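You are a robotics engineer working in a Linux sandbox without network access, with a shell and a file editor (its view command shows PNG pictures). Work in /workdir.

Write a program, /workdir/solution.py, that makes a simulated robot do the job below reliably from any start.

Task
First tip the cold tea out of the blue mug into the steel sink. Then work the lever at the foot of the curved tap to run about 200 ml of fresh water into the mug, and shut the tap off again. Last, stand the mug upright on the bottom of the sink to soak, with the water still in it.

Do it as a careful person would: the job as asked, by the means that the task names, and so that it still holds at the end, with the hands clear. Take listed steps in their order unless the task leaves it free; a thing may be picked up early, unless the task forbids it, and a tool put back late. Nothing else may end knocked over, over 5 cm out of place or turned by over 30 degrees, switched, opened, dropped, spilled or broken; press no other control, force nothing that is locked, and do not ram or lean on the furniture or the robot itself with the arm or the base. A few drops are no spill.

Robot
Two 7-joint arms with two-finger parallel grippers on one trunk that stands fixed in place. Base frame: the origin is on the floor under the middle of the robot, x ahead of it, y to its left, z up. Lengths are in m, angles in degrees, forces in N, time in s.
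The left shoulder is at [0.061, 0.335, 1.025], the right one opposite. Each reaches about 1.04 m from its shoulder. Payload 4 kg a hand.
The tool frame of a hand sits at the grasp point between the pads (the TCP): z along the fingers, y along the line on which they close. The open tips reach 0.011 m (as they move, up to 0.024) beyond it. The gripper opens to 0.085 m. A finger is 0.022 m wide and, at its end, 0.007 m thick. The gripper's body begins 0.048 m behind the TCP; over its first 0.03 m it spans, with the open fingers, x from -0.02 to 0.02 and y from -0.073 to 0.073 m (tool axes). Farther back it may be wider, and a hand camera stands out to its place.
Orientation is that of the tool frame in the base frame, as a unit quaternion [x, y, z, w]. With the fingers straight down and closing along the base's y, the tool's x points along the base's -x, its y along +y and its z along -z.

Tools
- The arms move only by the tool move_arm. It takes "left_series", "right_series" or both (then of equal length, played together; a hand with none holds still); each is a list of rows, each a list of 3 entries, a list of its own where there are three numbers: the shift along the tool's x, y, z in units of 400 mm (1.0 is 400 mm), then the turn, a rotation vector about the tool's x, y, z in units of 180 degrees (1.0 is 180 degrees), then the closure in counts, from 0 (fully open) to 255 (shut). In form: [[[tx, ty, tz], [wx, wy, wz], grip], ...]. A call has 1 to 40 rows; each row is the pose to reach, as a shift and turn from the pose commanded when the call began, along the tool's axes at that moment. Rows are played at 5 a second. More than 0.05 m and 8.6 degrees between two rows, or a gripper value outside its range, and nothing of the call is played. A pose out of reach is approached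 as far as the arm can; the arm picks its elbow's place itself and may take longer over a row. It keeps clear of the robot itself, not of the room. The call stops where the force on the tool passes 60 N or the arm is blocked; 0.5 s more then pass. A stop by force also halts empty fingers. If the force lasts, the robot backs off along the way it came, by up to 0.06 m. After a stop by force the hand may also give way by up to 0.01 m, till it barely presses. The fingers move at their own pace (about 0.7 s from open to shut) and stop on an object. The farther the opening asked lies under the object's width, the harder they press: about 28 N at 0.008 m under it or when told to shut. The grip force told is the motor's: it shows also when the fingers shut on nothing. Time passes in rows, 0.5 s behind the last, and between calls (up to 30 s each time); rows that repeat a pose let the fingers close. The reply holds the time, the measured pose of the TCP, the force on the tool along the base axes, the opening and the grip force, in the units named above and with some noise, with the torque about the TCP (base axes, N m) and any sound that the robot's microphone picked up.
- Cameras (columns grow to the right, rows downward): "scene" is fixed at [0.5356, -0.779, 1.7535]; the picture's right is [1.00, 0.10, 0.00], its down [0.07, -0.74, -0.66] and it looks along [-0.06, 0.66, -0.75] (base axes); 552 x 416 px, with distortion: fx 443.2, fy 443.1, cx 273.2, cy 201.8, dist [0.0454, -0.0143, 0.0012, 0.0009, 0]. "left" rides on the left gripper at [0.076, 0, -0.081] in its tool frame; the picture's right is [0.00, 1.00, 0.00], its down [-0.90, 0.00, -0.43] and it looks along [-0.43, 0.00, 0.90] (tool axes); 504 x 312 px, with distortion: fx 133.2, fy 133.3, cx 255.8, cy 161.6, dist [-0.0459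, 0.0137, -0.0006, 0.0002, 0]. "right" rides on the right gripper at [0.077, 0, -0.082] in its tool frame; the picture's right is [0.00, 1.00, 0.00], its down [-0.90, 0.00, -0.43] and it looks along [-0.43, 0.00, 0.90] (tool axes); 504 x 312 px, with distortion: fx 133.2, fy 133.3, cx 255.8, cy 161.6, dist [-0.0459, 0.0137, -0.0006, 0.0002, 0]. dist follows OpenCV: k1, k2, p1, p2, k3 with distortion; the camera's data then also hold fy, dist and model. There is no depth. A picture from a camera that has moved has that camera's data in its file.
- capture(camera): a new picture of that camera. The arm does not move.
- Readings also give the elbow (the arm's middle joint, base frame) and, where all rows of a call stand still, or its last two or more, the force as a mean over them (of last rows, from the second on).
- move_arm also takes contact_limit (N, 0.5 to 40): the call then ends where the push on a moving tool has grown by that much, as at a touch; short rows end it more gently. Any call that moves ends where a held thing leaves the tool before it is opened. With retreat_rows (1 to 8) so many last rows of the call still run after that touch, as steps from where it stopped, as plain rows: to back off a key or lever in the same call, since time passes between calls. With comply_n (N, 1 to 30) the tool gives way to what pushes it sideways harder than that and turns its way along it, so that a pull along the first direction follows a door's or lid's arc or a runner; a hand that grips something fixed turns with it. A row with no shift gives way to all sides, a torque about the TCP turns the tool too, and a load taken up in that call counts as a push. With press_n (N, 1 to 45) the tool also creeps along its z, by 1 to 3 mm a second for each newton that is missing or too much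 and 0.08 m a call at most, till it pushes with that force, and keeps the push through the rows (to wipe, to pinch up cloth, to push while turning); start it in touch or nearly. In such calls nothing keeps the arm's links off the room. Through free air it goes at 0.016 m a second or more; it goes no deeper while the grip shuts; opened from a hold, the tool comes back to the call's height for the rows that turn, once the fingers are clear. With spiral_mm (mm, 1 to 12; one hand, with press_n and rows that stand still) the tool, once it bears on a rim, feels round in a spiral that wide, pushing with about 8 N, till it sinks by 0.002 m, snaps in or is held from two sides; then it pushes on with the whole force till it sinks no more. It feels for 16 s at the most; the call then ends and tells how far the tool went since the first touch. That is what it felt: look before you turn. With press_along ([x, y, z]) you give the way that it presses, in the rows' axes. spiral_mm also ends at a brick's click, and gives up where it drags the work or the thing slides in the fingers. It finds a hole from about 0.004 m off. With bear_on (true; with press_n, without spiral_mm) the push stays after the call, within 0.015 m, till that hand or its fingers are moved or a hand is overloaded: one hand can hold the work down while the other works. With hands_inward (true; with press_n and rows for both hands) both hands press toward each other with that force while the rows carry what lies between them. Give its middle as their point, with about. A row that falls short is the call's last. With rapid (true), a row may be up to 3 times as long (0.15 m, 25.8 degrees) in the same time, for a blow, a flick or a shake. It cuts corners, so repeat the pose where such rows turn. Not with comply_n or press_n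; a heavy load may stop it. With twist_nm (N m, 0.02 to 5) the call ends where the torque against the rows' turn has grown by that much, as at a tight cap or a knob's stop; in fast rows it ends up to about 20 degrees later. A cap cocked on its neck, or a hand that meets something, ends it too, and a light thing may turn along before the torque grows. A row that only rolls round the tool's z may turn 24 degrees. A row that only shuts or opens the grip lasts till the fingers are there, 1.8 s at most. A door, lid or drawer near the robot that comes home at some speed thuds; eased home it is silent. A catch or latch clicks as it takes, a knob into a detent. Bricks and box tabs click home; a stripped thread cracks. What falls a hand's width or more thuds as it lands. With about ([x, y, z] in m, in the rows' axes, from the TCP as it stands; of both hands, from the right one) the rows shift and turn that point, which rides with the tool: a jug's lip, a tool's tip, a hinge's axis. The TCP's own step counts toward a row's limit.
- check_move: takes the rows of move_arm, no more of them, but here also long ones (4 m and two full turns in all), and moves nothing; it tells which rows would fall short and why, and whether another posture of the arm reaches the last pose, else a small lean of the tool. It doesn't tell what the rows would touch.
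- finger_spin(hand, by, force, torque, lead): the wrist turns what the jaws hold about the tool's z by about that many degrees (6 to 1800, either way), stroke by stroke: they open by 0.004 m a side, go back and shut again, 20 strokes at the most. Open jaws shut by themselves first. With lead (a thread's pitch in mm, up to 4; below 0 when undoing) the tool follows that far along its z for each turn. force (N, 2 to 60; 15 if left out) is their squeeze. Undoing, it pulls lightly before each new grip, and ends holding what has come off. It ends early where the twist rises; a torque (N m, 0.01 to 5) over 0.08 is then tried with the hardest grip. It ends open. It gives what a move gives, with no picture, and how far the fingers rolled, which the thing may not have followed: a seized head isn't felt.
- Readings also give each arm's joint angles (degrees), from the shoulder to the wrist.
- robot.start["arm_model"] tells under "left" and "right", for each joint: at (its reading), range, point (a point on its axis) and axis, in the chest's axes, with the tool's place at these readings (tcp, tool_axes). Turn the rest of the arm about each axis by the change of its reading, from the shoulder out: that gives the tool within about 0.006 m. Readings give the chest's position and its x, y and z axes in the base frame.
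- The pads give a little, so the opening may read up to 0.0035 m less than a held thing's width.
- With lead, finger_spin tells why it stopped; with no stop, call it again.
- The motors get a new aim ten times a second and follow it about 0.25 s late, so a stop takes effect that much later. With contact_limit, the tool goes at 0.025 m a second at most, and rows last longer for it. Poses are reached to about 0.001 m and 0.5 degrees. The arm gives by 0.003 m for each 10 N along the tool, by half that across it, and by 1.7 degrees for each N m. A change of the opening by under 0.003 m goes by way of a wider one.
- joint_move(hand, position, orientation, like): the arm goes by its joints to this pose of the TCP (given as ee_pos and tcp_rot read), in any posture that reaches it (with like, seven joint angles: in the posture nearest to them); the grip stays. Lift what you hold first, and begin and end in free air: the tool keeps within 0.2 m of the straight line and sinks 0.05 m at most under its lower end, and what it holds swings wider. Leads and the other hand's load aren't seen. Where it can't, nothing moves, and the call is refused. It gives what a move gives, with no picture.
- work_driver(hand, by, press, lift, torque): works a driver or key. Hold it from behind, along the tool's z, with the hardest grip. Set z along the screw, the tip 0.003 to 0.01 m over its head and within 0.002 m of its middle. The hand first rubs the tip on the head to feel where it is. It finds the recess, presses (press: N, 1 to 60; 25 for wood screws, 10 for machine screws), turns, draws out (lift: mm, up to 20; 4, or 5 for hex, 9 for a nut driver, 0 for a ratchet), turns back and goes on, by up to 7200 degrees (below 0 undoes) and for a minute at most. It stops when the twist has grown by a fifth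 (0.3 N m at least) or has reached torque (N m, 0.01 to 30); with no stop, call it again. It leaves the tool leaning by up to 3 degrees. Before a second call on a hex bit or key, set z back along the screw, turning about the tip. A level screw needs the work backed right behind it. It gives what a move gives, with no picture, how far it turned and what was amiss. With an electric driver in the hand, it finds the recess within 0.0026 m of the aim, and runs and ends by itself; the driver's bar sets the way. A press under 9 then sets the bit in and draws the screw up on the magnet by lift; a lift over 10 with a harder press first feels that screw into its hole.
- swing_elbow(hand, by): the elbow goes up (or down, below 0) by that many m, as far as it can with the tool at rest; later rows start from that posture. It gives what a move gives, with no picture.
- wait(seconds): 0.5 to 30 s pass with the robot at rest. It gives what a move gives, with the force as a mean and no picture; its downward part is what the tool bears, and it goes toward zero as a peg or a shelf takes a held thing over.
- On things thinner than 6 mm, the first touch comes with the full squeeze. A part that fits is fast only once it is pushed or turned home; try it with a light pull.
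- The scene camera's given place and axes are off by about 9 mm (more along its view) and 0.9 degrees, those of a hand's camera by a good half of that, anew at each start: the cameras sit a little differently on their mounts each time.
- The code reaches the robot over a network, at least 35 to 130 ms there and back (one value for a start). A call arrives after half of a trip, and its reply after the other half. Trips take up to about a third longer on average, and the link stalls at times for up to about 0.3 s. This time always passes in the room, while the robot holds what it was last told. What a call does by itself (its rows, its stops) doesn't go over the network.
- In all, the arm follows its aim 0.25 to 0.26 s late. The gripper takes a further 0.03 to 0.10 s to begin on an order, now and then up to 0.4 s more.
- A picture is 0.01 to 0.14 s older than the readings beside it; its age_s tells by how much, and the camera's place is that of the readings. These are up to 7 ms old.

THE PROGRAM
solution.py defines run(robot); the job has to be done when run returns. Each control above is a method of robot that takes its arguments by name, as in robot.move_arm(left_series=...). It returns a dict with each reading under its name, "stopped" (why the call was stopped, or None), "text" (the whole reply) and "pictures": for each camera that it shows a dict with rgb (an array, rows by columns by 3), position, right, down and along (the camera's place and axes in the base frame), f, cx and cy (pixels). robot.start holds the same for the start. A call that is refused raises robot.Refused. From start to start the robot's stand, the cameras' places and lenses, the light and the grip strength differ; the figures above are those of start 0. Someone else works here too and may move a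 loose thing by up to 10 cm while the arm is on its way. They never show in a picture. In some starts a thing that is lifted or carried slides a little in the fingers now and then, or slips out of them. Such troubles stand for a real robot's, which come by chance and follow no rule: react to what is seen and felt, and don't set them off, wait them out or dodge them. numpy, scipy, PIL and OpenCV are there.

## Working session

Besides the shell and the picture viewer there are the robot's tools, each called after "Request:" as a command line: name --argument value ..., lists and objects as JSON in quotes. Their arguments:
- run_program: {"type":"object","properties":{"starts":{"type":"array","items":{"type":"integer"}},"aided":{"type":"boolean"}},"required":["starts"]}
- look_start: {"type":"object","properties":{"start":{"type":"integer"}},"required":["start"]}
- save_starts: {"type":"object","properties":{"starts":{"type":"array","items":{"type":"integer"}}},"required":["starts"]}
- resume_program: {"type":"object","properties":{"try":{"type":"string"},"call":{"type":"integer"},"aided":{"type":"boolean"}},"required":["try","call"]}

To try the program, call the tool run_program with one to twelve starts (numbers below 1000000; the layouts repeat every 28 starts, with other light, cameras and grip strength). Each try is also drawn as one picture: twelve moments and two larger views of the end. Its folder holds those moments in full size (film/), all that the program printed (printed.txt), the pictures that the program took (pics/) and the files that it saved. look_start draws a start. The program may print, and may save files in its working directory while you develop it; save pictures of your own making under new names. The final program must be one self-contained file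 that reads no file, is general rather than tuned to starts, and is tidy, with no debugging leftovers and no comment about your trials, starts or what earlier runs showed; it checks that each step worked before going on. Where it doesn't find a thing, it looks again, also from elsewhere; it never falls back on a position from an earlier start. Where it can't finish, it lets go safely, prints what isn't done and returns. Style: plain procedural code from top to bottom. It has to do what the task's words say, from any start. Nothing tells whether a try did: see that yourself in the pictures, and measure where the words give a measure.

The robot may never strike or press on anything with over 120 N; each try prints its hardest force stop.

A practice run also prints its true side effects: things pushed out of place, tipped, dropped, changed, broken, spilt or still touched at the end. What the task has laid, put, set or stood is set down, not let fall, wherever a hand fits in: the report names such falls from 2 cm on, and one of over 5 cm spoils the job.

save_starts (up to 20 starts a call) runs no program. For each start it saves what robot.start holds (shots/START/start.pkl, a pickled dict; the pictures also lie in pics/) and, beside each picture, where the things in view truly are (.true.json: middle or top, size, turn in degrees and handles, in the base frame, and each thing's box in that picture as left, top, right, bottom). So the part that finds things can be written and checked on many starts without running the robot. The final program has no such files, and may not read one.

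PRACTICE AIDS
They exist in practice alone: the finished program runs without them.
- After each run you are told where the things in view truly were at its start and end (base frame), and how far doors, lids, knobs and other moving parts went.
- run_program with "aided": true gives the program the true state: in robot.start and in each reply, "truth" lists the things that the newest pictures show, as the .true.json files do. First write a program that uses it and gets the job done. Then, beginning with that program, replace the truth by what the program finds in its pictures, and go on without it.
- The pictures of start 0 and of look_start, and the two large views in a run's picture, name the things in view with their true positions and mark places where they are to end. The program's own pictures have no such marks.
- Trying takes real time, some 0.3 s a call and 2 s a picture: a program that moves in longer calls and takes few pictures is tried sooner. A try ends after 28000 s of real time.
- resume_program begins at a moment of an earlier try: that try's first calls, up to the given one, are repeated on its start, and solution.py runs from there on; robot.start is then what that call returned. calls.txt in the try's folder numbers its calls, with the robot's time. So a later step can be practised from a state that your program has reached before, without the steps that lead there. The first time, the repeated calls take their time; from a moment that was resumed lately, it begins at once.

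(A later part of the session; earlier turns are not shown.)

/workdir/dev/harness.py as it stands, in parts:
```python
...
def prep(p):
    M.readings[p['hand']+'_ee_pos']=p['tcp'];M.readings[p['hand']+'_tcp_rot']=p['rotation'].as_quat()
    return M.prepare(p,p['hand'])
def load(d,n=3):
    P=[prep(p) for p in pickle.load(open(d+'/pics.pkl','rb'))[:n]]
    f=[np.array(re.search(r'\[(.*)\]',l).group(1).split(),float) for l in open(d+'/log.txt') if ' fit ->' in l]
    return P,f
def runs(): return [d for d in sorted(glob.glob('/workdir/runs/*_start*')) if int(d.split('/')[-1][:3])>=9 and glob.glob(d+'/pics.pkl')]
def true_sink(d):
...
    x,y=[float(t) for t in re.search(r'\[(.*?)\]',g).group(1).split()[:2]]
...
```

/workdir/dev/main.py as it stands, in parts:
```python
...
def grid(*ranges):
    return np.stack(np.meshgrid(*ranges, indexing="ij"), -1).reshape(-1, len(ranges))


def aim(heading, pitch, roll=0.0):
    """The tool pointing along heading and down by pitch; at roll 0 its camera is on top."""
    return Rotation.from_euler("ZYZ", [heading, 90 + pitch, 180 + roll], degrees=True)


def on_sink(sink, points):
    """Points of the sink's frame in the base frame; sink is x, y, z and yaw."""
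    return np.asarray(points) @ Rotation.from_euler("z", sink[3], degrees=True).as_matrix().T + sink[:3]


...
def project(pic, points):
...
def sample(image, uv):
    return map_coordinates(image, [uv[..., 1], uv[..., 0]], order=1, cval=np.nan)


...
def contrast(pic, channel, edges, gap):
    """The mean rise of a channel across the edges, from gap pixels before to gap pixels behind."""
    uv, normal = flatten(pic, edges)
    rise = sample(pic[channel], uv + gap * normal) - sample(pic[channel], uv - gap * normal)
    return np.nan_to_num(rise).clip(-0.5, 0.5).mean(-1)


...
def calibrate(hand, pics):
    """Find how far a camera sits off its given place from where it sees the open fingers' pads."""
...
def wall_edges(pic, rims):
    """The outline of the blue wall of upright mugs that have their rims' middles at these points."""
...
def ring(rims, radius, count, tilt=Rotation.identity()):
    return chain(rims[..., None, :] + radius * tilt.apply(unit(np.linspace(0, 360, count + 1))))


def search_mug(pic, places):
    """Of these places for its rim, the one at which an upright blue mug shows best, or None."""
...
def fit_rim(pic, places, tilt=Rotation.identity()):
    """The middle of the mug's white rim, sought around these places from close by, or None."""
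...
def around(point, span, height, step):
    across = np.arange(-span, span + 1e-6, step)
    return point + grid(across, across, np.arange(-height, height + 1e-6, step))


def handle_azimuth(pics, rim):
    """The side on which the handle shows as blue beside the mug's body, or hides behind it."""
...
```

View /workdir/runs/018_start500/film.png

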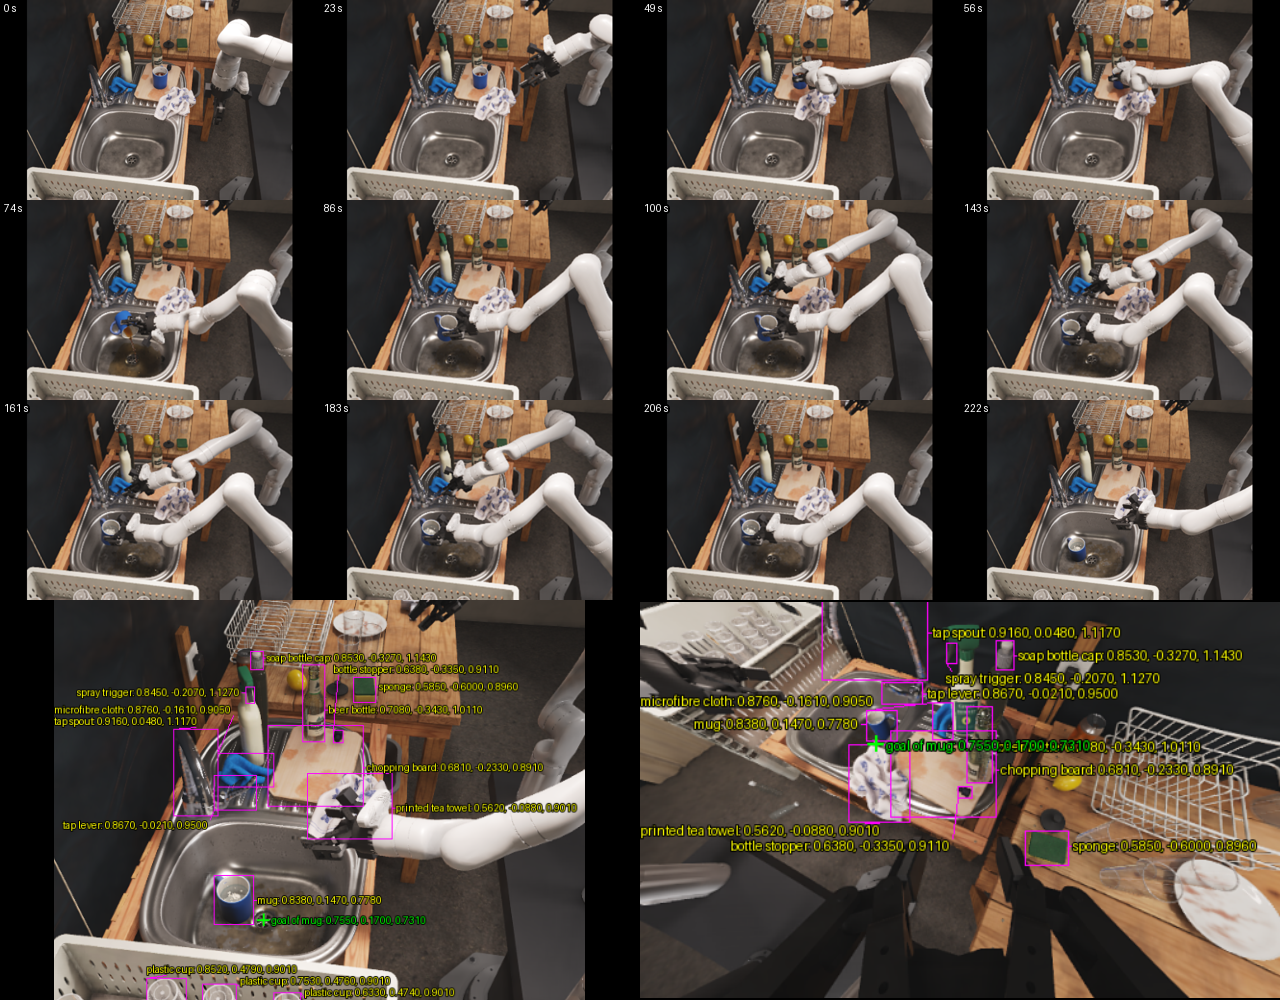

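```bash
cd /workdir; for s in 408 411; do echo == $s; sed -n '/grasp_mug/,$p' runs/017_start$s/log.txt | cut -c1-260; done; for d in runs/017_*; do stat -c '%y %n' $d/log.txt; done; python - <<'E'
import json,glob
f=sorted(glob.glob('shots/*/pics/*scene*.true.json')+glob.glob('shots/*/*scene*.true.json'))[:1]
for g in f:
    d=json.load(open(g))
    for x in (d if isinstance(d,list) else d.get('things',d)):
        if 'sink' in str(x) or 'mug' in str(x): print(x)
E
```

```text
== 408
  59.0 grasp_mug -> (([ 0.719  -0.1965  0.9676], rot[-64.2  36.    0. ]), 36)
  59.0 #23 move_arm left [0.7186, -0.1977, 1.0441] F [-0.9, 0.3, -0.1] M [-0.01, 0.01, 0.01] 0.0001 [33, 50, 10, 54, 122, -42, -113] stopped in row 5 (left hand): the held thing left the tool; the commanded pose is now the measured one 
  61.3 #24 move_arm left [0.7187, -0.1977, 1.044] F [0.4, 0.6, -0.4] M [0.02, -0.04, 0.0] 0.0855 [33, 50, 10, 54, 122, -42, -113]  
  63.3 #25 move_arm left [0.6869, -0.1318, 1.0967] F [-0.6, 0.7, -0.4] M [-0.04, 0.02, 0.01] 0.0855 [29, 39, 9, 65, 122, -45, -108]  
  65.3 #26 move_arm left [0.6668, -0.0275, 1.1107] F [-0.3, 0.5, 0.3] M [0.05, 0.0, 0.01] 0.0855 [23, 31, 12, 73, 124, -53, -104]  
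  67.0 #27 joint_move left [0.6493, 0.0485, 1.1681] F [0.4, -0.4, -0.5] M [-0.02, 0.01, 0.01] 0.0855 [18, 24, 15, 74, 126, -61, -106]  
  68.9 #28 move_arm left [0.6677, -0.0232, 1.1129] F [0.3, -0.1, 0.5] M [-0.02, -0.04, 0.03] 0.0855 [23, 31, 13, 72, 124, -54, -104]  
  70.9 #29 move_arm left [0.6676, -0.0234, 1.1128] F [0.0, -0.2, 0.4] M [-0.03, 0.02, -0.02] 0.0855 [23, 31, 13, 72, 124, -54, -104]  
  71.9 #30 capture left [] []
  71.9 search_mug -> [ 0.7194 -0.2057  0.9926]
  71.9 #31 move_arm right [0.45, -0.42, 1.2398] F [0.3, 0.1, 0.5] M [0.03, -0.01, 0.01] 0.0852 [32, -18, 54, 95, -20, 66, 53]  
  72.9 #32 capture right [] []
  72.9 handle_azimuth -> -90
  72.9 #33 move_arm left [0.6863, -0.1365, 1.0213] F [-0.1, 0.3, 0.5] M [0.03, 0.02, -0.02] 0.0855 [28, 42, 5, 72, 114, -38, -96]  
  79.5 #34 move_arm left [0.686, -0.1372, 1.0207] F [0.2, 1.2, 0.3] M [-0.01, 0.02, 0.0] 0.0855 [28, 43, 5, 72, 114, -38, -95]  
  81.0 #35 capture left [] []
  81.0 fit -> ([ 0.7173 -0.2005  0.9941], 0.8542)
  81.0 #36 move_arm left [0.6951, -0.1537, 1.0047] F [-0.1, 0.1, -0.5] M [-0.02, 0.0, 0.0] 0.0855 [29, 46, 5, 69, 113, -37, -96]  
  82.9 #37 move_arm left [0.6952, -0.1533, 1.0044] F [-1.1, -0.5, 0.1] M [-0.01, 0.01, 0.02] 0.0855 [29, 46, 5, 70, 113, -37, -96]  
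  83.8 #38 capture left [] []
  83.8 fit -> ([ 0.7173 -0.201   0.9934], 0.8958)
  83.8 #39 move_arm left [0.7165, -0.1976, 0.9681] F [-0.5, -0.3, -0.5] M [-0.02, 0.0, -0.03] 0.0855 [32, 53, 7, 61, 114, -36, -99]  
  87.0 #40 move_arm left [0.7163, -0.1976, 0.9678] F [0.3, -0.3, -0.4] M [-0.01, 0.01, 0.02] 0.0771 [32, 53, 7, 61, 113, -36, -99]  
  88.4 grasp_mug -> (([ 0.716  -0.1983  0.9674], rot[-64.2  36.    0. ]), 36)
  88.4 #41 move_arm left [0.7166, -0.1983, 1.0416] F [-0.7, -0.1, -5.5] M [-0.01, -0.02, -0.01] 0.0771 [34, 50, 12, 54, 121, -43, -112]  
  90.2 #42 move_arm left [0.7169, -0.1981, 1.042] F [0.4, 0.3, -5.4] M [0.05, -0.04, 0.02] 0.0771 [34, 50, 12, 54, 121, -43, -112]  
  91.0 #43 capture left [] []
  91.0 fit -> ([ 0.7194 -0.2021  1.0672], 0.7396)
  91.0 inspect_mug -> ([ 0.0232 -0.0005 -0.011 ], True)
  91.0 #44 move_arm left [0.8091, 0.1484, 0.9572] F [1.6, -0.5, -4.3] M [0.02, 0.06, 0.01] 0.0771 [38, 46, 31, 96, 2, -19, -26]  
  97.3 #45 move_arm left [0.8094, 0.1483, 0.9572] F [0.0, 0.3, -4.9] M [0.02, 0.08, 0.03] 0.0771 [38, 46, 31, 96, 2, -19, -26]  
  98.1 #46 capture left [] []
  98.1 fit -> ([0.8098 0.1482 0.9837], 0.7917)
  98.1 inspect_mug -> ([ 0.0239  0.0001 -0.0114], True)
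  98.1 #47 move_arm left [0.8094, 0.1489, 0.9573] F [-0.7, -0.1, -5.2] M [0.08, 0.06, 0.02] 0.0771 [30, 46, 18, 98, -16, -28, -48]  
== 411
  58.3 grasp_mug -> (([ 0.7175 -0.1979  0.9679], rot[-64.5  36.    0. ]), 36)
  58.3 #23 move_arm left [0.7175, -0.1982, 1.043] F [-0.7, 1.0, -0.2] M [0.01, 0.02, -0.03] 0.0 [33, 50, 11, 53, 121, -43, -112] stopped in row 6 (left hand): the held thing left the tool; the commanded pose is now the measured one 
  60.6 #24 move_arm left [0.7175, -0.1981, 1.0429] F [-0.9, 0.0, 0.2] M [-0.02, -0.02, 0.0] 0.0851 [33, 50, 11, 54, 121, -43, -112]  
  62.6 #25 move_arm left [0.6862, -0.1322, 1.0966] F [0.4, -0.3, -0.4] M [-0.01, 0.0, 0.02] 0.0851 [30, 39, 11, 65, 121, -46, -108]  
  64.5 #26 move_arm left [0.6662, -0.0249, 1.1119] F [-0.4, 0.3, -0.6] M [-0.04, -0.02, 0.06] 0.0851 [23, 31, 14, 73, 123, -55, -103]  
  66.1 #27 joint_move left [0.6488, 0.0484, 1.168] F [0.2, -0.3, -0.7] M [0.01, -0.03, 0.02] 0.0851 [19, 24, 17, 74, 125, -62, -105]  
  68.0 #28 move_arm left [0.6668, -0.028, 1.1127] F [-0.7, -0.1, 0.1] M [0.0, -0.01, -0.01] 0.0851 [24, 31, 14, 72, 122, -55, -104]  
  69.2 #29 move_arm left [0.6666, -0.0265, 1.1119] F [0.7, -0.6, 0.5] M [-0.02, -0.02, 0.0] 0.0851 [24, 31, 14, 73, 122, -55, -103]  
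  70.8 #30 capture left [] []
  70.8 search_mug -> [ 0.7178 -0.2059  0.9929]
  70.8 #31 move_arm right [0.4493, -0.4197, 1.2403] F [0.8, 0.9, 0.1] M [0.04, -0.06, 0.02] 0.0851 [31, -18, 53, 95, -20, 66, 53]  
  71.8 #32 capture right [] []
  71.8 handle_azimuth -> -90
  71.8 #33 move_arm left [0.6845, -0.1372, 1.0198] F [-0.4, 0.2, 0.3] M [0.0, 0.0, 0.0] 0.0851 [28, 43, 6, 72, 113, -39, -95]  
  78.5 #34 move_arm left [0.6849, -0.1373, 1.0205] F [0.1, 0.7, -0.5] M [-0.02, -0.01, 0.0] 0.0851 [28, 43, 7, 72, 113, -39, -95]  
  79.3 #35 capture left [] []
  79.3 fit -> ([ 0.7186 -0.2014  0.9945], 0.8021)
  79.3 #36 move_arm left [0.6958, -0.1548, 1.0038] F [-0.1, 0.1, 0.0] M [0.01, 0.02, 0.02] 0.0851 [29, 46, 7, 69, 113, -38, -96]  
  81.2 #37 move_arm left [0.6959, -0.1544, 1.0038] F [-0.5, -0.9, 0.2] M [0.01, -0.05, -0.01] 0.0851 [29, 46, 7, 69, 113, -38, -96]  
  82.0 #38 capture left [] []
  82.0 fit -> ([ 0.719  -0.202   0.9938], 0.8438)
  82.0 #39 move_arm left [0.7177, -0.1998, 0.9671] F [0.1, 0.3, 0.0] M [-0.01, 0.01, 0.01] 0.0851 [32, 54, 8, 59, 113, -37, -100]  
  85.3 #40 move_arm left [0.7181, -0.1992, 0.9683] F [1.6, 0.5, 0.8] M [0.01, -0.02, -0.01] 0.0769 [32, 54, 8, 60, 113, -37, -100]  
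  86.7 grasp_mug -> (([ 0.7177 -0.1993  0.9678], rot[-64.5  36.    0. ]), 36)
  86.7 #41 move_arm left [0.7175, -0.2, 1.0431] F [-0.9, -1.1, -4.9] M [0.06, -0.01, 0.03] 0.0769 [35, 50, 15, 53, 118, -45, -112]  
  88.5 #42 move_arm left [0.7178, -0.1996, 1.0429] F [-0.3, 0.5, -3.8] M [0.03, 0.05, 0.0] 0.0769 [35, 50, 15, 53, 118, -45, -112]  
  89.3 #43 capture left [] []
  89.3 fit -> ([ 0.7195 -0.2035  1.0681], 0.6979)
  89.3 inspect_mug -> ([ 0.0228  0.0001 -0.0114], True)
  89.3 #44 move_arm left [0.8101, 0.1477, 0.9584] F [-0.4, -0.3, -5.1] M [-0.01, 0.04, -0.01] 0.0773 [38, 47, 32, 96, 3, -20, -28]  
  95.5 #45 move_arm left [0.8102, 0.148, 0.9583] F [-0.4, -1.2, -5.2] M [0.02, 0.08, -0.01] 0.0773 [38, 47, 32, 96, 4, -20, -28]  
  96.3 #46 capture left [] []
  96.3 fit -> ([0.8114 0.1479 0.9747], 0.7083)
  96.3 inspect_mug -> ([ 0.0153  0.0001 -0.0061], True)
  96.3 #47 move_arm left [0.8104, 0.1478, 0.958] F [-0.1, -0.3, -5.8] M [0.14, 0.15, 0.01] 0.0773 [31, 46, 19, 98, -14, -28, -50]  
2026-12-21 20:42:16.785643761 +0000 runs/017_start400/log.txt
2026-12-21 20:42:11.469148345 +0000 runs/017_start401/log.txt
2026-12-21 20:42:10.101148264 +0000 runs/017_start402/log.txt
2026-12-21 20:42:14.513148526 +0000 runs/017_start403/log.txt
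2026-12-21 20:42:09.697148240 +0000 runs/017_start404/log.txt
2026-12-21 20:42:18.389207837 +0000 runs/017_start405/log.txt
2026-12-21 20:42:18.246813010 +0000 runs/017_start406/log.txt
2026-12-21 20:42:17.173148684 +0000 runs/017_start407/log.txt
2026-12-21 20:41:57.475464294 +0000 runs/017_start408/log.txt
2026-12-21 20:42:14.549148528 +0000 runs/017_start409/log.txt
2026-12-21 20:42:09.913148253 +0000 runs/017_start410/log.txt
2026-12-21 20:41:52.525147219 +0000 runs/017_start411/log.txt
{'name': 'mug', 'centre': [0.67, -0.268, 0.946], 'size': [0.116, 0.078, 0.095], 'yaw': -90.0, 'tilt': 0, 'foot_top_z': [0.899, 0.994], 'handles': [[0.67, -0.322, 0.954]], 'box': [340, 242, 385, 303]}
{'name': 'sink bowl', 'top': [0.755, 0.12, 0.731], 'size': [0.23, 0.27], 'yaw': -90.0}
```

Request:
run_program --starts '[501,502,503,504,505,506]'

```text
start 501: the program ran to its end; ended at 207 s after 68 calls; force stops 0; side effects: none; picture: runs/019_start501/film.png
truly, at the start (base frame, m): mug middle [0.67, -0.218, 0.946], turned -90.0 degrees; sink bowl top [0.755, 0.17, 0.731], turned -90.0 degrees; sponge middle [0.585, -0.6, 0.896]; plastic cup middle [0.532, 0.474, 0.901], turned -89.0 degrees; used plastic cup middle [0.585, -0.785, 0.944], turned -90.0 degrees; printed tea towel middle [0.562, -0.088, 0.901]; used plastic cup middle [0.65, -0.705, 0.944], turned -90.0 degrees; plastic cup middle [0.633, 0.474, 0.901], turned -42.0 degrees; sink plug middle [0.67, -0.6, 0.898], turned -90.0 degrees; tall plastic cup middle [0.52, 0.572, 0.911], turned 36.0 degrees; tall plastic cup middle [0.597, 0.541, 0.911], turned 83.0 degrees; bottle stopper middle [0.638, -0.335, 0.911], turned -92.0 degrees
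truly, at the end (base frame, m): mug middle [0.837, 0.149, 0.778], turned -37.0 degrees; sink bowl top [0.755, 0.17, 0.731], turned -90.0 degrees; tap spout middle [0.916, 0.048, 1.117], turned to 0.0 degrees (shut 0.0, open 85.0); printed tea towel middle [0.562, -0.088, 0.901]; tap lever middle [0.867, -0.021, 0.95], turned to 0.0 degrees (shut 0.0, open 28.0); plastic cup middle [0.633, 0.474, 0.901], turned -42.0 degrees; plastic cup middle [0.532, 0.474, 0.901], turned -89.0 degrees; beer bottle middle [0.708, -0.343, 1.011], turned -65.0 degrees; bottle stopper middle [0.638, -0.335, 0.911], turned -94.0 degrees; sponge middle [0.585, -0.6, 0.896]; tall plastic cup middle [0.597, 0.541, 0.911], turned 83.0 degrees; soap bottle cap middle [0.853, -0.327, 1.143], turned -67.0 degrees; spray trigger middle [0.845, -0.207, 1.127], turned to -0.0 degrees (shut 0.0, open 22.0); chopping board middle [0.681, -0.233, 0.891], turned -95.0 degrees; microfibre cloth middle [0.876, -0.161, 0.905]
truly, parts that move: tap spout turns from 0 (shut) to 85 (open) degrees: 0 at the start, 0 to 0 on the way, 0 at the end; tap lever turns from 0 (shut) to 28 (open) degrees: 0 at the start, 0 to 4.4 on the way, 0 at the end; spray trigger turns from 0 (shut) to 22 (open) degrees: -0 at the start, -0 to -0 on the way, -0 at the end
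Done: the tap is shut and the mug stands in the sink with about 207 ml of water.

start 502: the program ran to its end; ended at 214 s after 70 calls; force stops 0; side effects: none; picture: runs/019_start502/film.png
truly, at the start (base frame, m): mug middle [0.67, -0.218, 0.946], turned -90.0 degrees; sink bowl top [0.755, 0.17, 0.731], turned -90.0 degrees; sponge middle [0.585, -0.6, 0.896]; used plastic cup middle [0.585, -0.785, 0.944], turned -90.0 degrees; used plastic cup middle [0.65, -0.705, 0.944], turned -90.0 degrees
truly, at the end (base frame, m): mug middle [0.839, 0.145, 0.778], turned -37.0 degrees; sink bowl top [0.755, 0.17, 0.731], turned -90.0 degrees; tap spout middle [0.916, 0.048, 1.117], turned to 0.0 degrees (shut 0.0, open 85.0); printed tea towel middle [0.562, -0.088, 0.901]; tap lever middle [0.867, -0.021, 0.95], turned to 0.0 degrees (shut 0.0, open 28.0); plastic cup middle [0.532, 0.474, 0.901], turned -89.0 degrees; beer bottle middle [0.708, -0.343, 1.011], turned -65.0 degrees; bottle stopper middle [0.638, -0.335, 0.911], turned -94.0 degrees; sponge middle [0.585, -0.6, 0.896]; soap bottle cap middle [0.853, -0.327, 1.143], turned -67.0 degrees; spray trigger middle [0.845, -0.207, 1.127], turned to -0.0 degrees (shut 0.0, open 22.0); chopping board middle [0.681, -0.233, 0.891], turned -95.0 degrees; microfibre cloth middle [0.876, -0.161, 0.905]
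truly, parts that move: tap spout turns from 0 (shut) to 85 (open) degrees: 0 at the start, 0 to 0 on the way, 0 at the end; tap lever turns from 0 (shut) to 28 (open) degrees: 0 at the start, 0 to 3.6 on the way, 0 at the end; spray trigger turns from 0 (shut) to 22 (open) degrees: -0 at the start, -0 to -0 on the way, -0 at the end
Done: the tap is shut and the mug stands in the sink with about 199 ml of water.

start 503: the program ran to its end; ended at 210 s after 69 calls; force stops 0; side effects: none; picture: runs/019_start503/film.png
truly, at the start (base frame, m): mug middle [0.67, -0.218, 0.946], turned -90.0 degrees; sink bowl top [0.755, 0.17, 0.731], turned -90.0 degrees; sponge middle [0.585, -0.6, 0.896]; used plastic cup middle [0.585, -0.785, 0.944], turned -90.0 degrees; used plastic cup middle [0.65, -0.705, 0.944], turned -90.0 degrees; sink plug middle [0.67, -0.6, 0.898], turned -90.0 degrees
truly, at the end (base frame, m): mug middle [0.837, 0.148, 0.778], turned -36.0 degrees; sink bowl top [0.755, 0.17, 0.731], turned -90.0 degrees; tap spout middle [0.916, 0.048, 1.117], turned to 0.0 degrees (shut 0.0, open 85.0); printed tea towel middle [0.562, -0.088, 0.901]; tap lever middle [0.867, -0.021, 0.95], turned to -0.0 degrees (shut 0.0, open 28.0); plastic cup middle [0.532, 0.474, 0.901], turned -89.0 degrees; beer bottle middle [0.708, -0.343, 1.011], turned -65.0 degrees; bottle stopper middle [0.638, -0.335, 0.911], turned -94.0 degrees; sponge middle [0.585, -0.6, 0.896]; soap bottle cap middle [0.853, -0.327, 1.143], turned -67.0 degrees; spray trigger middle [0.845, -0.207, 1.127], turned to -0.0 degrees (shut 0.0, open 22.0); chopping board middle [0.681, -0.233, 0.891], turned -95.0 degrees; microfibre cloth middle [0.876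, -0.161, 0.905]
truly, parts that move: tap spout turns from 0 (shut) to 85 (open) degrees: 0 at the start, 0 to 0 on the way, 0 at the end; tap lever turns from 0 (shut) to 28 (open) degrees: 0 at the start, 0 to 3.9 on the way, -0 at the end; spray trigger turns from 0 (shut) to 22 (open) degrees: -0 at the start, -0 to -0 on the way, -0 at the end
Done: the tap is shut and the mug stands in the sink with about 199 ml of water.

start 504: the program ran to its end; ended at 208 s after 69 calls; force stops 0; side effects: none; picture: runs/019_start504/film.png
truly, at the start (base frame, m): mug middle [0.67, -0.268, 0.946], turned -90.0 degrees; sink bowl top [0.755, 0.12, 0.731], turned -90.0 degrees; sponge middle [0.585, -0.65, 0.896]; printed tea towel middle [0.562, -0.138, 0.901]; plastic cup middle [0.532, 0.424, 0.901], turned -89.0 degrees; used plastic cup middle [0.585, -0.835, 0.944], turned -90.0 degrees; used plastic cup middle [0.65, -0.755, 0.944], turned -90.0 degrees; bottle stopper middle [0.638, -0.385, 0.911], turned -92.0 degrees; sink plug middle [0.67, -0.65, 0.898], turned -90.0 degrees; tall plastic cup middle [0.597, 0.491, 0.911], turned 83.0 degrees
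truly, at the end (base frame, m): mug middle [0.84, 0.099, 0.778], turned -37.0 degrees; sink bowl top [0.755, 0.12, 0.731], turned -90.0 degrees; tap spout middle [0.916, -0.002, 1.117], turned to 0.0 degrees (shut 0.0, open 85.0); printed tea towel middle [0.562, -0.138, 0.901]; tap lever middle [0.867, -0.071, 0.95], turned to 0.0 degrees (shut 0.0, open 28.0); beer bottle middle [0.708, -0.393, 1.011], turned -65.0 degrees; plastic cup middle [0.532, 0.424, 0.901], turned -89.0 degrees; bottle stopper middle [0.638, -0.385, 0.911], turned -94.0 degrees; soap bottle cap middle [0.853, -0.377, 1.143], turned -67.0 degrees; spray trigger middle [0.845, -0.257, 1.127], turned to -0.0 degrees (shut 0.0, open 22.0); sponge middle [0.585, -0.65, 0.896]; chopping board middle [0.681, -0.283, 0.891], turned -95.0 degrees; microfibre cloth middle [0.876, -0.211, 0.905]
truly, parts that move: spray trigger turns from 0 (shut) to 22 (open) degrees: -0 at the start, -0 to -0 on the way, -0 at the end; tap spout turns from 0 (shut) to 85 (open) degrees: 0 at the start, 0 to 0 on the way, 0 at the end; tap lever turns from 0 (shut) to 28 (open) degrees: 0 at the start, 0 to 3.8 on the way, 0 at the end
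Done: the tap is shut and the mug stands in the sink with about 200 ml of water.

start 505: the program ran to its end; ended at 213 s after 70 calls; force stops 0; side effects: none; picture: runs/019_start505/film.png
truly, at the start (base frame, m): mug middle [0.72, -0.218, 0.946], turned -90.0 degrees; sink bowl top [0.805, 0.17, 0.731], turned -90.0 degrees; sponge middle [0.635, -0.6, 0.896]; used plastic cup middle [0.635, -0.785, 0.944], turned -90.0 degrees
truly, at the end (base frame, m): mug middle [0.889, 0.147, 0.778], turned -37.0 degrees; sink bowl top [0.805, 0.17, 0.731], turned -90.0 degrees; tap spout middle [0.966, 0.048, 1.117], turned to 0.0 degrees (shut 0.0, open 85.0); printed tea towel middle [0.612, -0.088, 0.901]; tap lever middle [0.917, -0.021, 0.95], turned to -0.0 degrees (shut 0.0, open 28.0); plastic cup middle [0.683, 0.474, 0.901], turned -42.0 degrees; plastic cup middle [0.582, 0.474, 0.901], turned -89.0 degrees; beer bottle middle [0.758, -0.343, 1.011], turned -65.0 degrees; bottle stopper middle [0.688, -0.336, 0.911], turned -94.0 degrees; tall plastic cup middle [0.647, 0.541, 0.911], turned 83.0 degrees; sponge middle [0.635, -0.6, 0.896]; spray trigger middle [0.895, -0.207, 1.127], turned to -0.0 degrees (shut 0.0, open 22.0); chopping board middle [0.731, -0.233, 0.891], turned -95.0 degrees; microfibre cloth middle [0.926, -0.161, 0.905]
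truly, parts that move: tap spout turns from 0 (shut) to 85 (open) degrees: 0 at the start, 0 to 0 on the way, 0 at the end; tap lever turns from 0 (shut) to 28 (open) degrees: 0 at the start, 0 to 3.6 on the way, -0 at the end; spray trigger turns from 0 (shut) to 22 (open) degrees: -0 at the start, -0 to -0 on the way, -0 at the end
Done: the tap is shut and the mug stands in the sink with about 204 ml of water.

start 506: the program ran to its end; ended at 232 s after 75 calls; force stops 0; side effects: none; picture: runs/019_start506/film.png
truly, at the start (base frame, m): mug middle [0.67, -0.218, 0.946], turned -90.0 degrees; sink bowl top [0.755, 0.17, 0.731], turned -90.0 degrees; sponge middle [0.585, -0.6, 0.896]; used plastic cup middle [0.585, -0.785, 0.944], turned -90.0 degrees; used plastic cup middle [0.65, -0.705, 0.944], turned -90.0 degrees
truly, at the end (base frame, m): mug middle [0.838, 0.146, 0.778], turned -37.0 degrees; sink bowl top [0.755, 0.17, 0.731], turned -90.0 degrees; tap spout middle [0.916, 0.048, 1.117], turned to 0.0 degrees (shut 0.0, open 85.0); printed tea towel middle [0.562, -0.088, 0.901]; tap lever middle [0.867, -0.021, 0.95], turned to 0.0 degrees (shut 0.0, open 28.0); plastic cup middle [0.633, 0.474, 0.901], turned -42.0 degrees; plastic cup middle [0.532, 0.474, 0.901], turned -89.0 degrees; beer bottle middle [0.708, -0.343, 1.011], turned -65.0 degrees; bottle stopper middle [0.638, -0.335, 0.911], turned -94.0 degrees; sponge middle [0.585, -0.6, 0.896]; soap bottle cap middle [0.853, -0.327, 1.143], turned -67.0 degrees; spray trigger middle [0.845, -0.207, 1.127], turned to -0.0 degrees (shut 0.0, open 22.0); chopping board middle [0.681, -0.233, 0.891], turned -95.0 degrees; microfibre cloth middle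 [0.876, -0.161, 0.905]
truly, parts that move: tap spout turns from 0 (shut) to 85 (open) degrees: 0 at the start, 0 to 0 on the way, 0 at the end; tap lever turns from 0 (shut) to 28 (open) degrees: 0 at the start, 0 to 3.8 on the way, 0 at the end; spray trigger turns from 0 (shut) to 22 (open) degrees: -0 at the start, -0 to -0 on the way, -0 at the end
Done: the tap is shut and the mug stands in the sink with about 214 ml of water.
```

```bash
cd /workdir/dev; cat harness.py | head -60; cat t15.py | head -60; nproc; grep -n "capture\|search_mug\|inspect_mug\|fit ->" ../runs/019_start501/log.txt | cut -c1-160
```

```text
import sys,glob,pickle,re,json,numpy as np
sys.path.insert(0,'/workdir/dev')
import main as M
from PIL import Image,ImageDraw
np.set_printoptions(suppress=True,precision=4,linewidth=170)
def prep(p):
    M.readings[p['hand']+'_ee_pos']=p['tcp'];M.readings[p['hand']+'_tcp_rot']=p['rotation'].as_quat()
    return M.prepare(p,p['hand'])
def load(d,n=3):
    P=[prep(p) for p in pickle.load(open(d+'/pics.pkl','rb'))[:n]]
    f=[np.array(re.search(r'\[(.*)\]',l).group(1).split(),float) for l in open(d+'/log.txt') if ' fit ->' in l]
    return P,f
def runs(): return [d for d in sorted(glob.glob('/workdir/runs/*_start*')) if int(d.split('/')[-1][:3])>=9 and glob.glob(d+'/pics.pkl')]
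def true_sink(d):
    g=[l for l in open(d+'/log.txt') if 'search_mug -> [' in l][0]
    x,y=[float(t) for t in re.search(r'\[(.*?)\]',g).group(1).split()[:2]]
    return np.array([.7677+.05*(x>.695),-.0732+.05*(y>-.228),.8832,.84])
def draw(pic,sets,scale=2,img=None):
    im=Image.fromarray(pic['rgb'] if img is None else img).convert('RGB').resize((504*scale,312*scale),Image.BICUBIC);D=ImageDraw.Draw(im)
    for pts,c in sets:
        for u,v in (M.project(pic,pts)+.5)*scale: D.ellipse([u-1,v-1,u+1,v+1],fill=c)
    return im
from harness import *
import time
from multiprocessing import Pool
R=pickle.load(open('/tmp/R.pkl','rb'))
def aug(p,gain,rng):
    if gain==1: return p
    x=(p['rgb']/255.)**2.2*gain*rng.uniform(.93,1.07,3)
    x=np.where(x>.6,.6+.4*np.tanh((x-.6)/.4),x)
    return dict(p,rgb=np.clip(x**(1/2.2)*255+rng.normal(0,3,x.shape),0,255).astype('uint8'))
def job(a):
    i,gain=a;r=R[i];rng=np.random.default_rng(i)
    P=[prep(aug(p,gain,rng)) for p in r['P']]
    M.mounts['left']=np.r_[r['f'][0],0,0,0];M.mounts['right']=np.r_[r['f'][1],0,0,0]
    ms=[];_f=M.fit
    def f(*a,**k):
        x=_f(*a,**k);ms.append((round(x[1],2),round(np.linalg.norm(x[0][:3]-r['T'][:3])*1000)));return x
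    M.fit=f;t=time.time()
    g=M.search_sink(P[:2]);s,m=M.fit_sink(P[:2],g);M.fit=_f;s3,m3=M.fit_sink(P,[s])
    st=M.find_stream([M.mounted(p,M.mounts[p['hand']]) for p in P],s3)
    return r['name'],(s-r['T'])*[1e3,1e3,1e3,1],m,(s3-r['T'])*[1e3,1e3,1e3,1],m3,None if st is None else M.on_sink(s3,st)-r['T'][:3],ms,time.time()-t
if __name__=='__main__':
  with Pool(2) as pool:
    for gain in map(float,sys.argv[1:]):
        O=pool.map(job,[(i,gain) for i in range(len(R))])
        E2=np.array([o[1] for o in O]);E3=np.array([o[3] for o in O]);S=np.array([o[5] for o in O if o[5] is not None])
        print('gain',gain,'2v',E2.mean(0).round(1),E2.std(0).round(1),'3v',E3.mean(0).round(1),E3.std(0).round(1),'m2 %.2f-%.2f m3 %.2f-%.2f'%(min(o[2] for o in O),max(o[2] for o in O),min(o[4] for o in O),max(o[4] for o in O)),'stream',len(S),S.mean(0),S.std(0),'t',round(O[0][-1]))
        for o in O:
            if np.abs(o[3]-E3.mean(0))[:3].max()>3 or o[0] in('204','206'): print('  ',o[0],o[1].round(1),round(o[2],2),o[3].round(1),round(o[4],2),o[6])
        print('  wrong fits',sorted([(float(m),e) for o in O for m,e in o[6] if e>10])[::-1][:8])
2
3:  11.1 #3 capture right [] []
6:  23.4 #6 capture left [] []
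7:  23.4 fit -> ([ 0.0044 -0.0016 -0.0009], 0.9762)
8:  23.4 fit -> ([ 0.0033  0.008  -0.0062], 0.9286)
9:  23.4 fit -> ([ 0.766  -0.0239  0.8818  0.6044  0.0007  0.0005  0.0099 -0.0025  0.0002 -0.0138], 0.7625)
10:  23.4 fit -> ([ 0.766  -0.0239  0.8818  0.6045  0.0007  0.0005  0.0099 -0.0025  0.0002 -0.0138], 0.7625)
11:  23.4 fit -> ([ 0.766  -0.0239  0.8818  0.6045  0.0007  0.0005  0.0099 -0.0025  0.0002 -0.0138], 0.7625)
14:  36.8 #9 capture left [] []
15:  36.8 fit -> ([ 0.7663 -0.0246  0.8835  0.6908  0.0027  0.0014  0.0094 -0.0013 -0.0002 -0.0134], 0.6817)
19:  39.2 #12 capture left [] []
20:  39.2 search_mug -> [ 0.6685 -0.2058  0.9945]
22:  40.3 #14 capture right [] []
26:  47.6 #17 capture left [] []
27:  47.6 fit -> ([ 0.6691 -0.2002  0.9939], 0.8333)
30:  50.3 #20 capture left [] []
31:  50.3 fit -> ([ 0.6695 -0.2003  0.9934], 0.8854)
37:  57.4 #25 capture left [] []
38:  57.4 fit -> ([ 0.6684 -0.202   1.0671], 0.7917)
39:  57.4 inspect_mug -> ([ 0.0227  0.0003 -0.0128], True)
42:  64.3 #28 capture left [] []
43:  64.3 fit -> ([0.7556 0.148  0.9875], 0.8125)
44:  64.3 inspect_mug -> ([ 0.0231 -0.0002 -0.0136], True)
51:  83.0 #35 capture left [] []
52:  83.0 fit -> ([0.7552 0.1482 0.9876], 0.8438)
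53:  83.0 inspect_mug -> ([ 0.0233 -0.0002 -0.0133], False)
60:  97.9 #41 capture left [] []
61:  97.9 fit -> ([0.7554 0.1486 0.9877], 0.8333)
62:  97.9 inspect_mug -> ([ 0.0233 -0.0001 -0.0133], False)
89: 204.8 #67 capture left [] []
90: 204.8 fit -> ([0.8207 0.1605 0.8285], 0.6354)
```

```bash
cd /workdir/dev; cat > t16.py <<'E'
from harness import *
import cv2
from multiprocessing import Pool
from scipy.spatial.transform import Rotation
def aug(p,gain,cast,blur,rng):
    x=(p['rgb']/255.)**2.2*gain*np.array(cast)
    if gain>1: x=np.where(x>.6,.6+.4*np.tanh((x-.6)/.4),x)
    if blur: x=cv2.GaussianBlur(x,(0,0),blur)
    return dict(p,rgb=np.clip(x**(1/2.2)*255+rng.normal(0,3 if (gain!=1 or blur) else 0,x.shape),0,255).astype('uint8'))
def teashare(pic,rim,tilt):
    disc=M.around(np.zeros(3),0.03,0,0.001)
    op=rim+tilt.apply(disc[np.linalg.norm(disc,axis=1)<0.03])
    return np.mean(M.sample(pic['brown'],M.project(pic,op))>0.65)
def job(a):
    d,gain,cast,blur=a;rng=np.random.default_rng(0)
    raw=pickle.load(open(d+'/pics.pkl','rb'))
    T=true_sink(d)
    P=[prep(aug(p,gain,cast,blur,rng)) for p in raw]
    out={}
    rimT=np.array([.67,-.249,.994])+T[:3]-[.7677,-.0732,.8832]
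    drainer=M.grid(np.arange(-0.25,0.25,0.006),np.arange(-0.42,0.04,0.006),[M.BOARD_TOP+M.MUG_HEIGHT])
    r=M.search_mug(P[3],M.on_sink(T,drainer))
    out['search']=np.nan if r is None else np.linalg.norm(r-rimT)*1e3
    out['handle']=np.nan if r is None else M.handle_azimuth([P[3],P[4]],r)
    r=M.fit_rim(P[5],M.around(rimT if r is None else r,.021,.021,.003))
    out['rim1']=np.nan if r is None else np.linalg.norm(r-rimT)*1e3
    r=M.fit_rim(P[6],M.around(rimT if r is None else r,.003,.003,.003))
    out['rim2']=np.nan if r is None else np.linalg.norm(r-rimT)*1e3
    for k in (7,8,9,10):
        pic=P[k];tilt=pic['rotation']*M.aim(0,36).inv()
        r=M.fit_rim(pic,pic['tcp']+tilt.apply(M.around(.02*M.UP,.016,.016,.002)),tilt)
        out['in%d'%k]=np.nan if r is None else (r-pic['tcp'])@tilt.apply(M.UP)*1e3
        out['tea%d'%k]=np.nan if r is None else teashare(pic,r,tilt)*100
    soak=M.on_sink(T,M.SOAK_SPOT+M.MUG_HEIGHT*M.UP)
    r=M.fit_rim(P[-1],M.around(soak,.021,.009,.003))
    out['end']=np.nan if r is None else np.linalg.norm(r-soak)*1e3
    f=[]
    for h,i in (('right',0),('left',1)):
        f.append(M.calibrate(h,[P[i]]))
    out['cal']=float(all(f)) or np.nan
    return out
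if __name__=='__main__':
    D=[d for d in runs() if d.split('/')[-1][:3] in('012','013','018','019') and 'Trouble' not in open(d+'/printed.txt').read()]
    D=[d for d in D if len(pickle.load(open(d+'/pics.pkl','rb'))) in (12,13)]
    print(len(D))
    with Pool(2) as pool:
        for g,c,b in [(1,(1,1,1),0),(2,(1,1,1),0),(.35,(1,1,1),0),(1,(1.25,1,.75),0),(1,(.75,1,1.25),0),(1,(1,1,1),1.0)]:
            O=pool.map(job,[(d,g,c,b) for d in D])
            print('gain',g,c,'blur',b)
            for k in O[0]:
                v=np.array([o[k] for o in O],float)
                print('   %-7s fail %2d  min %.1f max %.1f'%(k,np.isnan(v).sum(),np.nanmin(v),np.nanmax(v)),[d[-3:] for d,x in zip(D,v) if np.isnan(x)] or '',flush=True)
E
timeout 570 python t16.py
```

```text
27
gain 1 (1, 1, 1) blur 0
   search  fail  0  min 5.7 max 5.7 
   handle  fail  0  min -95.0 max -85.0 
   rim1    fail  0  min 0.5 max 2.2 
   rim2    fail  0  min 0.5 max 2.1 
   in7     fail  0  min 20.9 max 27.2 
   tea7    fail  0  min 14.6 max 33.3 
   in8     fail  0  min 13.9 max 27.8 
   tea8    fail  0  min 33.0 max 49.6 
   in9     fail  0  min 12.7 max 29.7 
   tea9    fail  0  min 0.0 max 0.0 
   in10    fail  0  min 10.5 max 29.6 
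   tea10   fail  0  min 0.0 max 0.0 
   end     fail  0  min 2.4 max 11.0 
   cal     fail  1  min 1.0 max 1.0 ['500']
gain 2 (1, 1, 1) blur 0
   search  fail  0  min 5.7 max 5.7 
   handle  fail  0  min -95.0 max -85.0 
   rim1    fail  3  min 0.3 max 2.2 ['109', '207', '503']
   rim2    fail  0  min 0.8 max 2.1 
   in7     fail  0  min 20.8 max 27.3 
   tea7    fail  0  min 17.7 max 36.5 
   in8     fail  0  min 14.0 max 28.2 
   tea8    fail  0  min 36.8 max 50.5 
   in9     fail  0  min 13.0 max 30.1 
   tea9    fail  0  min 0.0 max 0.0 
   in10    fail  0  min 10.6 max 29.9 
   tea10   fail  0  min 0.0 max 0.0 
   end     fail  0  min 2.4 max 11.4 
   cal     fail  1  min 1.0 max 1.0 ['500']
gain 0.35 (1, 1, 1) blur 0
   search  fail  0  min 5.7 max 5.7 
   handle  fail  0  min -95.0 max -85.0 
   rim1    fail  0  min 0.5 max 2.2 
   rim2    fail  0  min 0.6 max 2.2 
   in7     fail  0  min 20.8 max 27.2 
   tea7    fail  0  min 5.3 max 26.3 
   in8     fail  0  min 13.9 max 27.8 
   tea8    fail  0  min 23.3 max 45.0 
   in9     fail  0  min 12.7 max 29.7 
   tea9    fail  0  min 0.0 max 0.0 
   in10    fail  0  min 10.1 max 29.6 
   tea10   fail  0  min 0.0 max 0.0 
   end     fail  0  min 2.3 max 10.8 
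   cal     fail  0  min 1.0 max 1.0 
gain 1 (1.25, 1, 0.75) blur 0
   search  fail  2  min 0.5 max 5.7 ['211', '502']
   handle  fail  2  min -125.0 max -85.0 ['211', '502']
   rim1    fail  0  min 0.2 max 2.4 
   rim2    fail  0  min 0.3 max 2.2 
   in7     fail  0  min 20.9 max 27.4 
   tea7    fail  0  min 25.8 max 55.1 
   in8     fail  0  min 14.0 max 28.1 
   tea8    fail  0  min 45.9 max 62.3 
   in9     fail  0  min 12.9 max 30.0 
   tea9    fail  0  min 0.0 max 11.0 
   in10    fail  0  min 10.6 max 29.9 
   tea10   fail  0  min 0.0 max 8.6 
   end     fail  0  min 2.9 max 11.6 
   cal     fail  1  min 1.0 max 1.0 ['500']
gain 1 (0.75, 1, 1.25) blur 0
   search  fail  0  min 5.7 max 6.3 
   handle  fail  0  min -95.0 max -85.0 
   rim1    fail  0  min 0.4 max 2.2 
   rim2    fail  0  min 0.7 max 2.1 
   in7     fail  0  min 20.7 max 27.1 
   tea7    fail  0  min 2.2 max 20.8 
   in8     fail  0  min 13.9 max 27.8 
   tea8    fail  0  min 18.4 max 39.4 
   in9     fail  0  min 12.7 max 29.7 
   tea9    fail  0  min 0.0 max 0.0 
   in10    fail  0  min 10.5 max 29.6 
   tea10   fail  0  min 0.0 max 0.0 
   end     fail  0  min 2.3 max 10.9 
   cal     fail  1  min 1.0 max 1.0 ['500']
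gain 1 (1, 1, 1) blur 1.0
   search  fail  0  min 0.5 max 5.7 
   handle  fail  0  min -95.0 max 0.0 
   rim1    fail  0  min 1.2 max 3.3 
   rim2    fail  0  min 0.5 max 2.0 
   in7     fail  0  min 21.1 max 27.3 
   tea7    fail  0  min 11.5 max 30.1 
   in8     fail  0  min 14.5 max 28.5 
   tea8    fail  0  min 27.9 max 45.5 
   in9     fail  0  min 13.6 max 30.1 
   tea9    fail  0  min 0.0 max 0.0 
   in10    fail  0  min 10.8 max 30.0 
   tea10   fail  0  min 0.0 max 0.0 
   end     fail  0  min 4.0 max 12.6 
   cal     fail  1  min 1.0 max 1.0 ['210']
```

```bash
cd /workdir/dev; grep -n "fit ->\|joint_move" ../runs/018_start500/log.txt | head -12 | cut -c1-150; cat > t17.py <<'E'
from t16 import *
D=[d for d in runs() if d.split('/')[-1][:3] in('012','013','018','019') and 'Trouble' not in open(d+'/printed.txt').read()]
rows=[]
for d in D:
    raw=pickle.load(open(d+'/pics.pkl','rb'))
    if len(raw) not in (12,13): continue
    T=true_sink(d)
    pic=prep(raw[9]);tilt=pic['rotation']*M.aim(0,36).inv()
    r=M.fit_rim(pic,pic['tcp']+tilt.apply(M.around(.02*M.UP,.016,.016,.002)),tilt)
    disc=M.around(np.zeros(3),0.03,0,0.001);op=r+tilt.apply(disc[np.linalg.norm(disc,axis=1)<0.03])
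    uv=M.project(pic,op);c=[np.median(M.sample(pic['rgb'][...,k].astype(float),uv)) for k in range(3)]
    br=M.sample(pic['brown'],uv)
    p=prep(raw[3]);places=M.on_sink(T,M.grid(np.arange(-0.25,0.25,0.006),np.arange(-0.42,0.04,0.006),[M.BOARD_TOP+M.MUG_HEIGHT]))
    gap=0.008*p['f']/np.linalg.norm(places-p['eye'],axis=1)[:,None,None];wall=M.wall_edges(p,places)
    a,b,w=M.contrast(p,'glaze',wall,gap),M.contrast(p,'blue',wall,gap),M.contrast(p,'white',M.ring(places,M.MUG_RADIUS,12),gap)
    s=2*a+b+w;i=s.argmax();far=np.linalg.norm(places-places[i],axis=1)>.06
    print(d[-3:],np.round(c),'logRB %.3f'%np.log(c[0]/c[2]),'brown p50 %.2f p99 %.2f'%(np.median(br),np.percentile(br,99)),'score %.2f (%.2f %.2f %.2f) other %.2f'%(s[i],a[i],b[i],w[i],s[far].max()))
E
python t17.py
```

```text
1:   0.0 #1 joint_move right [0.4502, -0.4197, 1.2397] F [-0.3, -1.1, -0.3] M [0.02, 0.03, -0.01] 0.0851 [32, -18, 54, 95, -20, 66, 53]  
4:  11.0 #4 joint_move left [0.47, 0.0802, 1.2197] F [0.6, 0.2, 0.6] M [0.04, -0.01, 0.03] 0.0853 [36, 0, -17, 91, 39, 63, -62]  
7:  23.8 fit -> ([0.0005 0.0021 0.0003], 0.9643)
8:  23.8 fit -> ([ 0.0032 -0.0018  0.0044], 0.9643)
9:  23.8 fit -> ([ 0.766  -0.0233  0.881   0.6299 -0.0117  0.0008  0.0043  0.0013  0.0077 -0.0047], 0.75)
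10:  23.8 fit -> ([ 0.766  -0.0233  0.881   0.6277 -0.0117  0.0008  0.0043  0.0013  0.0077 -0.0047], 0.75)
11:  23.8 fit -> ([ 0.766  -0.0233  0.881   0.6269 -0.0117  0.0008  0.0044  0.0013  0.0077 -0.0047], 0.75)
12:  23.8 #7 joint_move left [0.5985, 0.0506, 1.168] F [-0.6, -0.5, 0.3] M [-0.01, 0.01, 0.02] 0.0853 [18, 17, 11, 85, 128, -56, -105]  
15:  38.8 fit -> ([ 0.7663 -0.0238  0.8825  0.683  -0.0093  0.0015  0.0048  0.0022  0.0072 -0.0038], 0.6833)
27:  49.9 fit -> ([ 0.6689 -0.1995  0.9937], 0.8438)
31:  52.7 fit -> ([ 0.6691 -0.1999  0.9934], 0.8542)
38:  60.0 fit -> ([ 0.6693 -0.2009  1.0667], 0.8125)
100 [187. 171. 151.] logRB 0.209 brown p50 0.24 p99 0.30 score 1.14 (0.38 0.38 -0.00) other 0.55
101 [173. 164. 156.] logRB 0.103 brown p50 0.11 p99 0.22 score 1.18 (0.39 0.38 0.03) other 0.59
102 [151. 150. 145.] logRB 0.040 brown p50 0.04 p99 0.14 score 1.16 (0.39 0.38 0.00) other 0.60
103 [196. 182. 163.] logRB 0.182 brown p50 0.21 p99 0.33 score 1.15 (0.37 0.37 0.04) other 0.57
104 [177. 168. 154.] logRB 0.136 brown p50 0.16 p99 0.25 score 1.16 (0.39 0.38 0.01) other 0.57
105 [193. 188. 177.] logRB 0.086 brown p50 0.10 p99 0.24 score 1.15 (0.38 0.37 0.01) other 0.50
106 [153. 143. 130.] logRB 0.163 brown p50 0.19 p99 0.30 score 1.18 (0.38 0.38 0.04) other 0.52
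107 [173. 157. 140.] logRB 0.210 brown p50 0.25 p99 0.38 score 1.13 (0.36 0.39 0.02) other 0.53
108 [179. 162. 140.] logRB 0.249 brown p50 0.28 p99 0.36 score 1.11 (0.36 0.39 0.01) other 0.57
109 [215. 205. 197.] logRB 0.084 brown p50 0.10 p99 0.17 score 1.15 (0.37 0.37 0.04) other 0.51
111 [169. 148. 130.] logRB 0.261 brown p50 0.31 p99 0.39 score 1.16 (0.36 0.39 0.05) other 0.54
200 [161. 147. 137.] logRB 0.158 brown p50 0.20 p99 0.29 score 1.17 (0.38 0.39 0.02) other 0.72
201 [184. 170. 155.] logRB 0.172 brown p50 0.20 p99 0.32 score 1.18 (0.38 0.39 0.03) other 0.56
202 [166. 153. 137.] logRB 0.191 brown p50 0.21 p99 0.32 score 1.13 (0.37 0.38 0.00) other 0.54
203 [170. 159. 153.] logRB 0.108 brown p50 0.13 p99 0.24 score 1.19 (0.39 0.39 0.03) other 0.66
207 [201. 189. 169.] logRB 0.175 brown p50 0.20 p99 0.34 score 1.15 (0.37 0.38 0.02) other 0.48
208 [201. 180. 155.] logRB 0.261 brown p50 0.30 p99 0.41 score 1.12 (0.36 0.38 0.02) other 0.52
209 [197. 183. 173.] logRB 0.129 brown p50 0.15 p99 0.27 score 1.18 (0.39 0.38 0.03) other 0.56
210 [146. 129. 113.] logRB 0.252 brown p50 0.29 p99 0.47 score 1.13 (0.36 0.36 0.04) other 0.63
211 [194. 165. 145.] logRB 0.292 brown p50 0.34 p99 0.44 score 1.01 (0.32 0.37 0.00) other 0.55
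500 [182. 163. 144.] logRB 0.235 brown p50 0.28 p99 0.37 score 1.15 (0.37 0.39 0.03) other 0.54
501 [169. 159. 146.] logRB 0.146 brown p50 0.17 p99 0.27 score 1.20 (0.39 0.38 0.04) other 0.56
502 [199. 184. 167.] logRB 0.175 brown p50 0.21 p99 0.33 score 0.98 (0.31 0.35 0.01) other 0.47
503 [207. 188. 172.] logRB 0.184 brown p50 0.20 p99 0.29 score 1.16 (0.38 0.38 0.02) other 0.52
504 [182. 171. 160.] logRB 0.129 brown p50 0.15 p99 0.26 score 1.21 (0.39 0.39 0.05) other 0.58
505 [203. 185. 163.] logRB 0.222 brown p50 0.26 p99 0.37 score 1.09 (0.35 0.37 0.03) other 0.48
506 [196. 185. 180.] logRB 0.088 brown p50 0.10 p99 0.21 score 1.14 (0.39 0.37 -0.01) other 0.57
```

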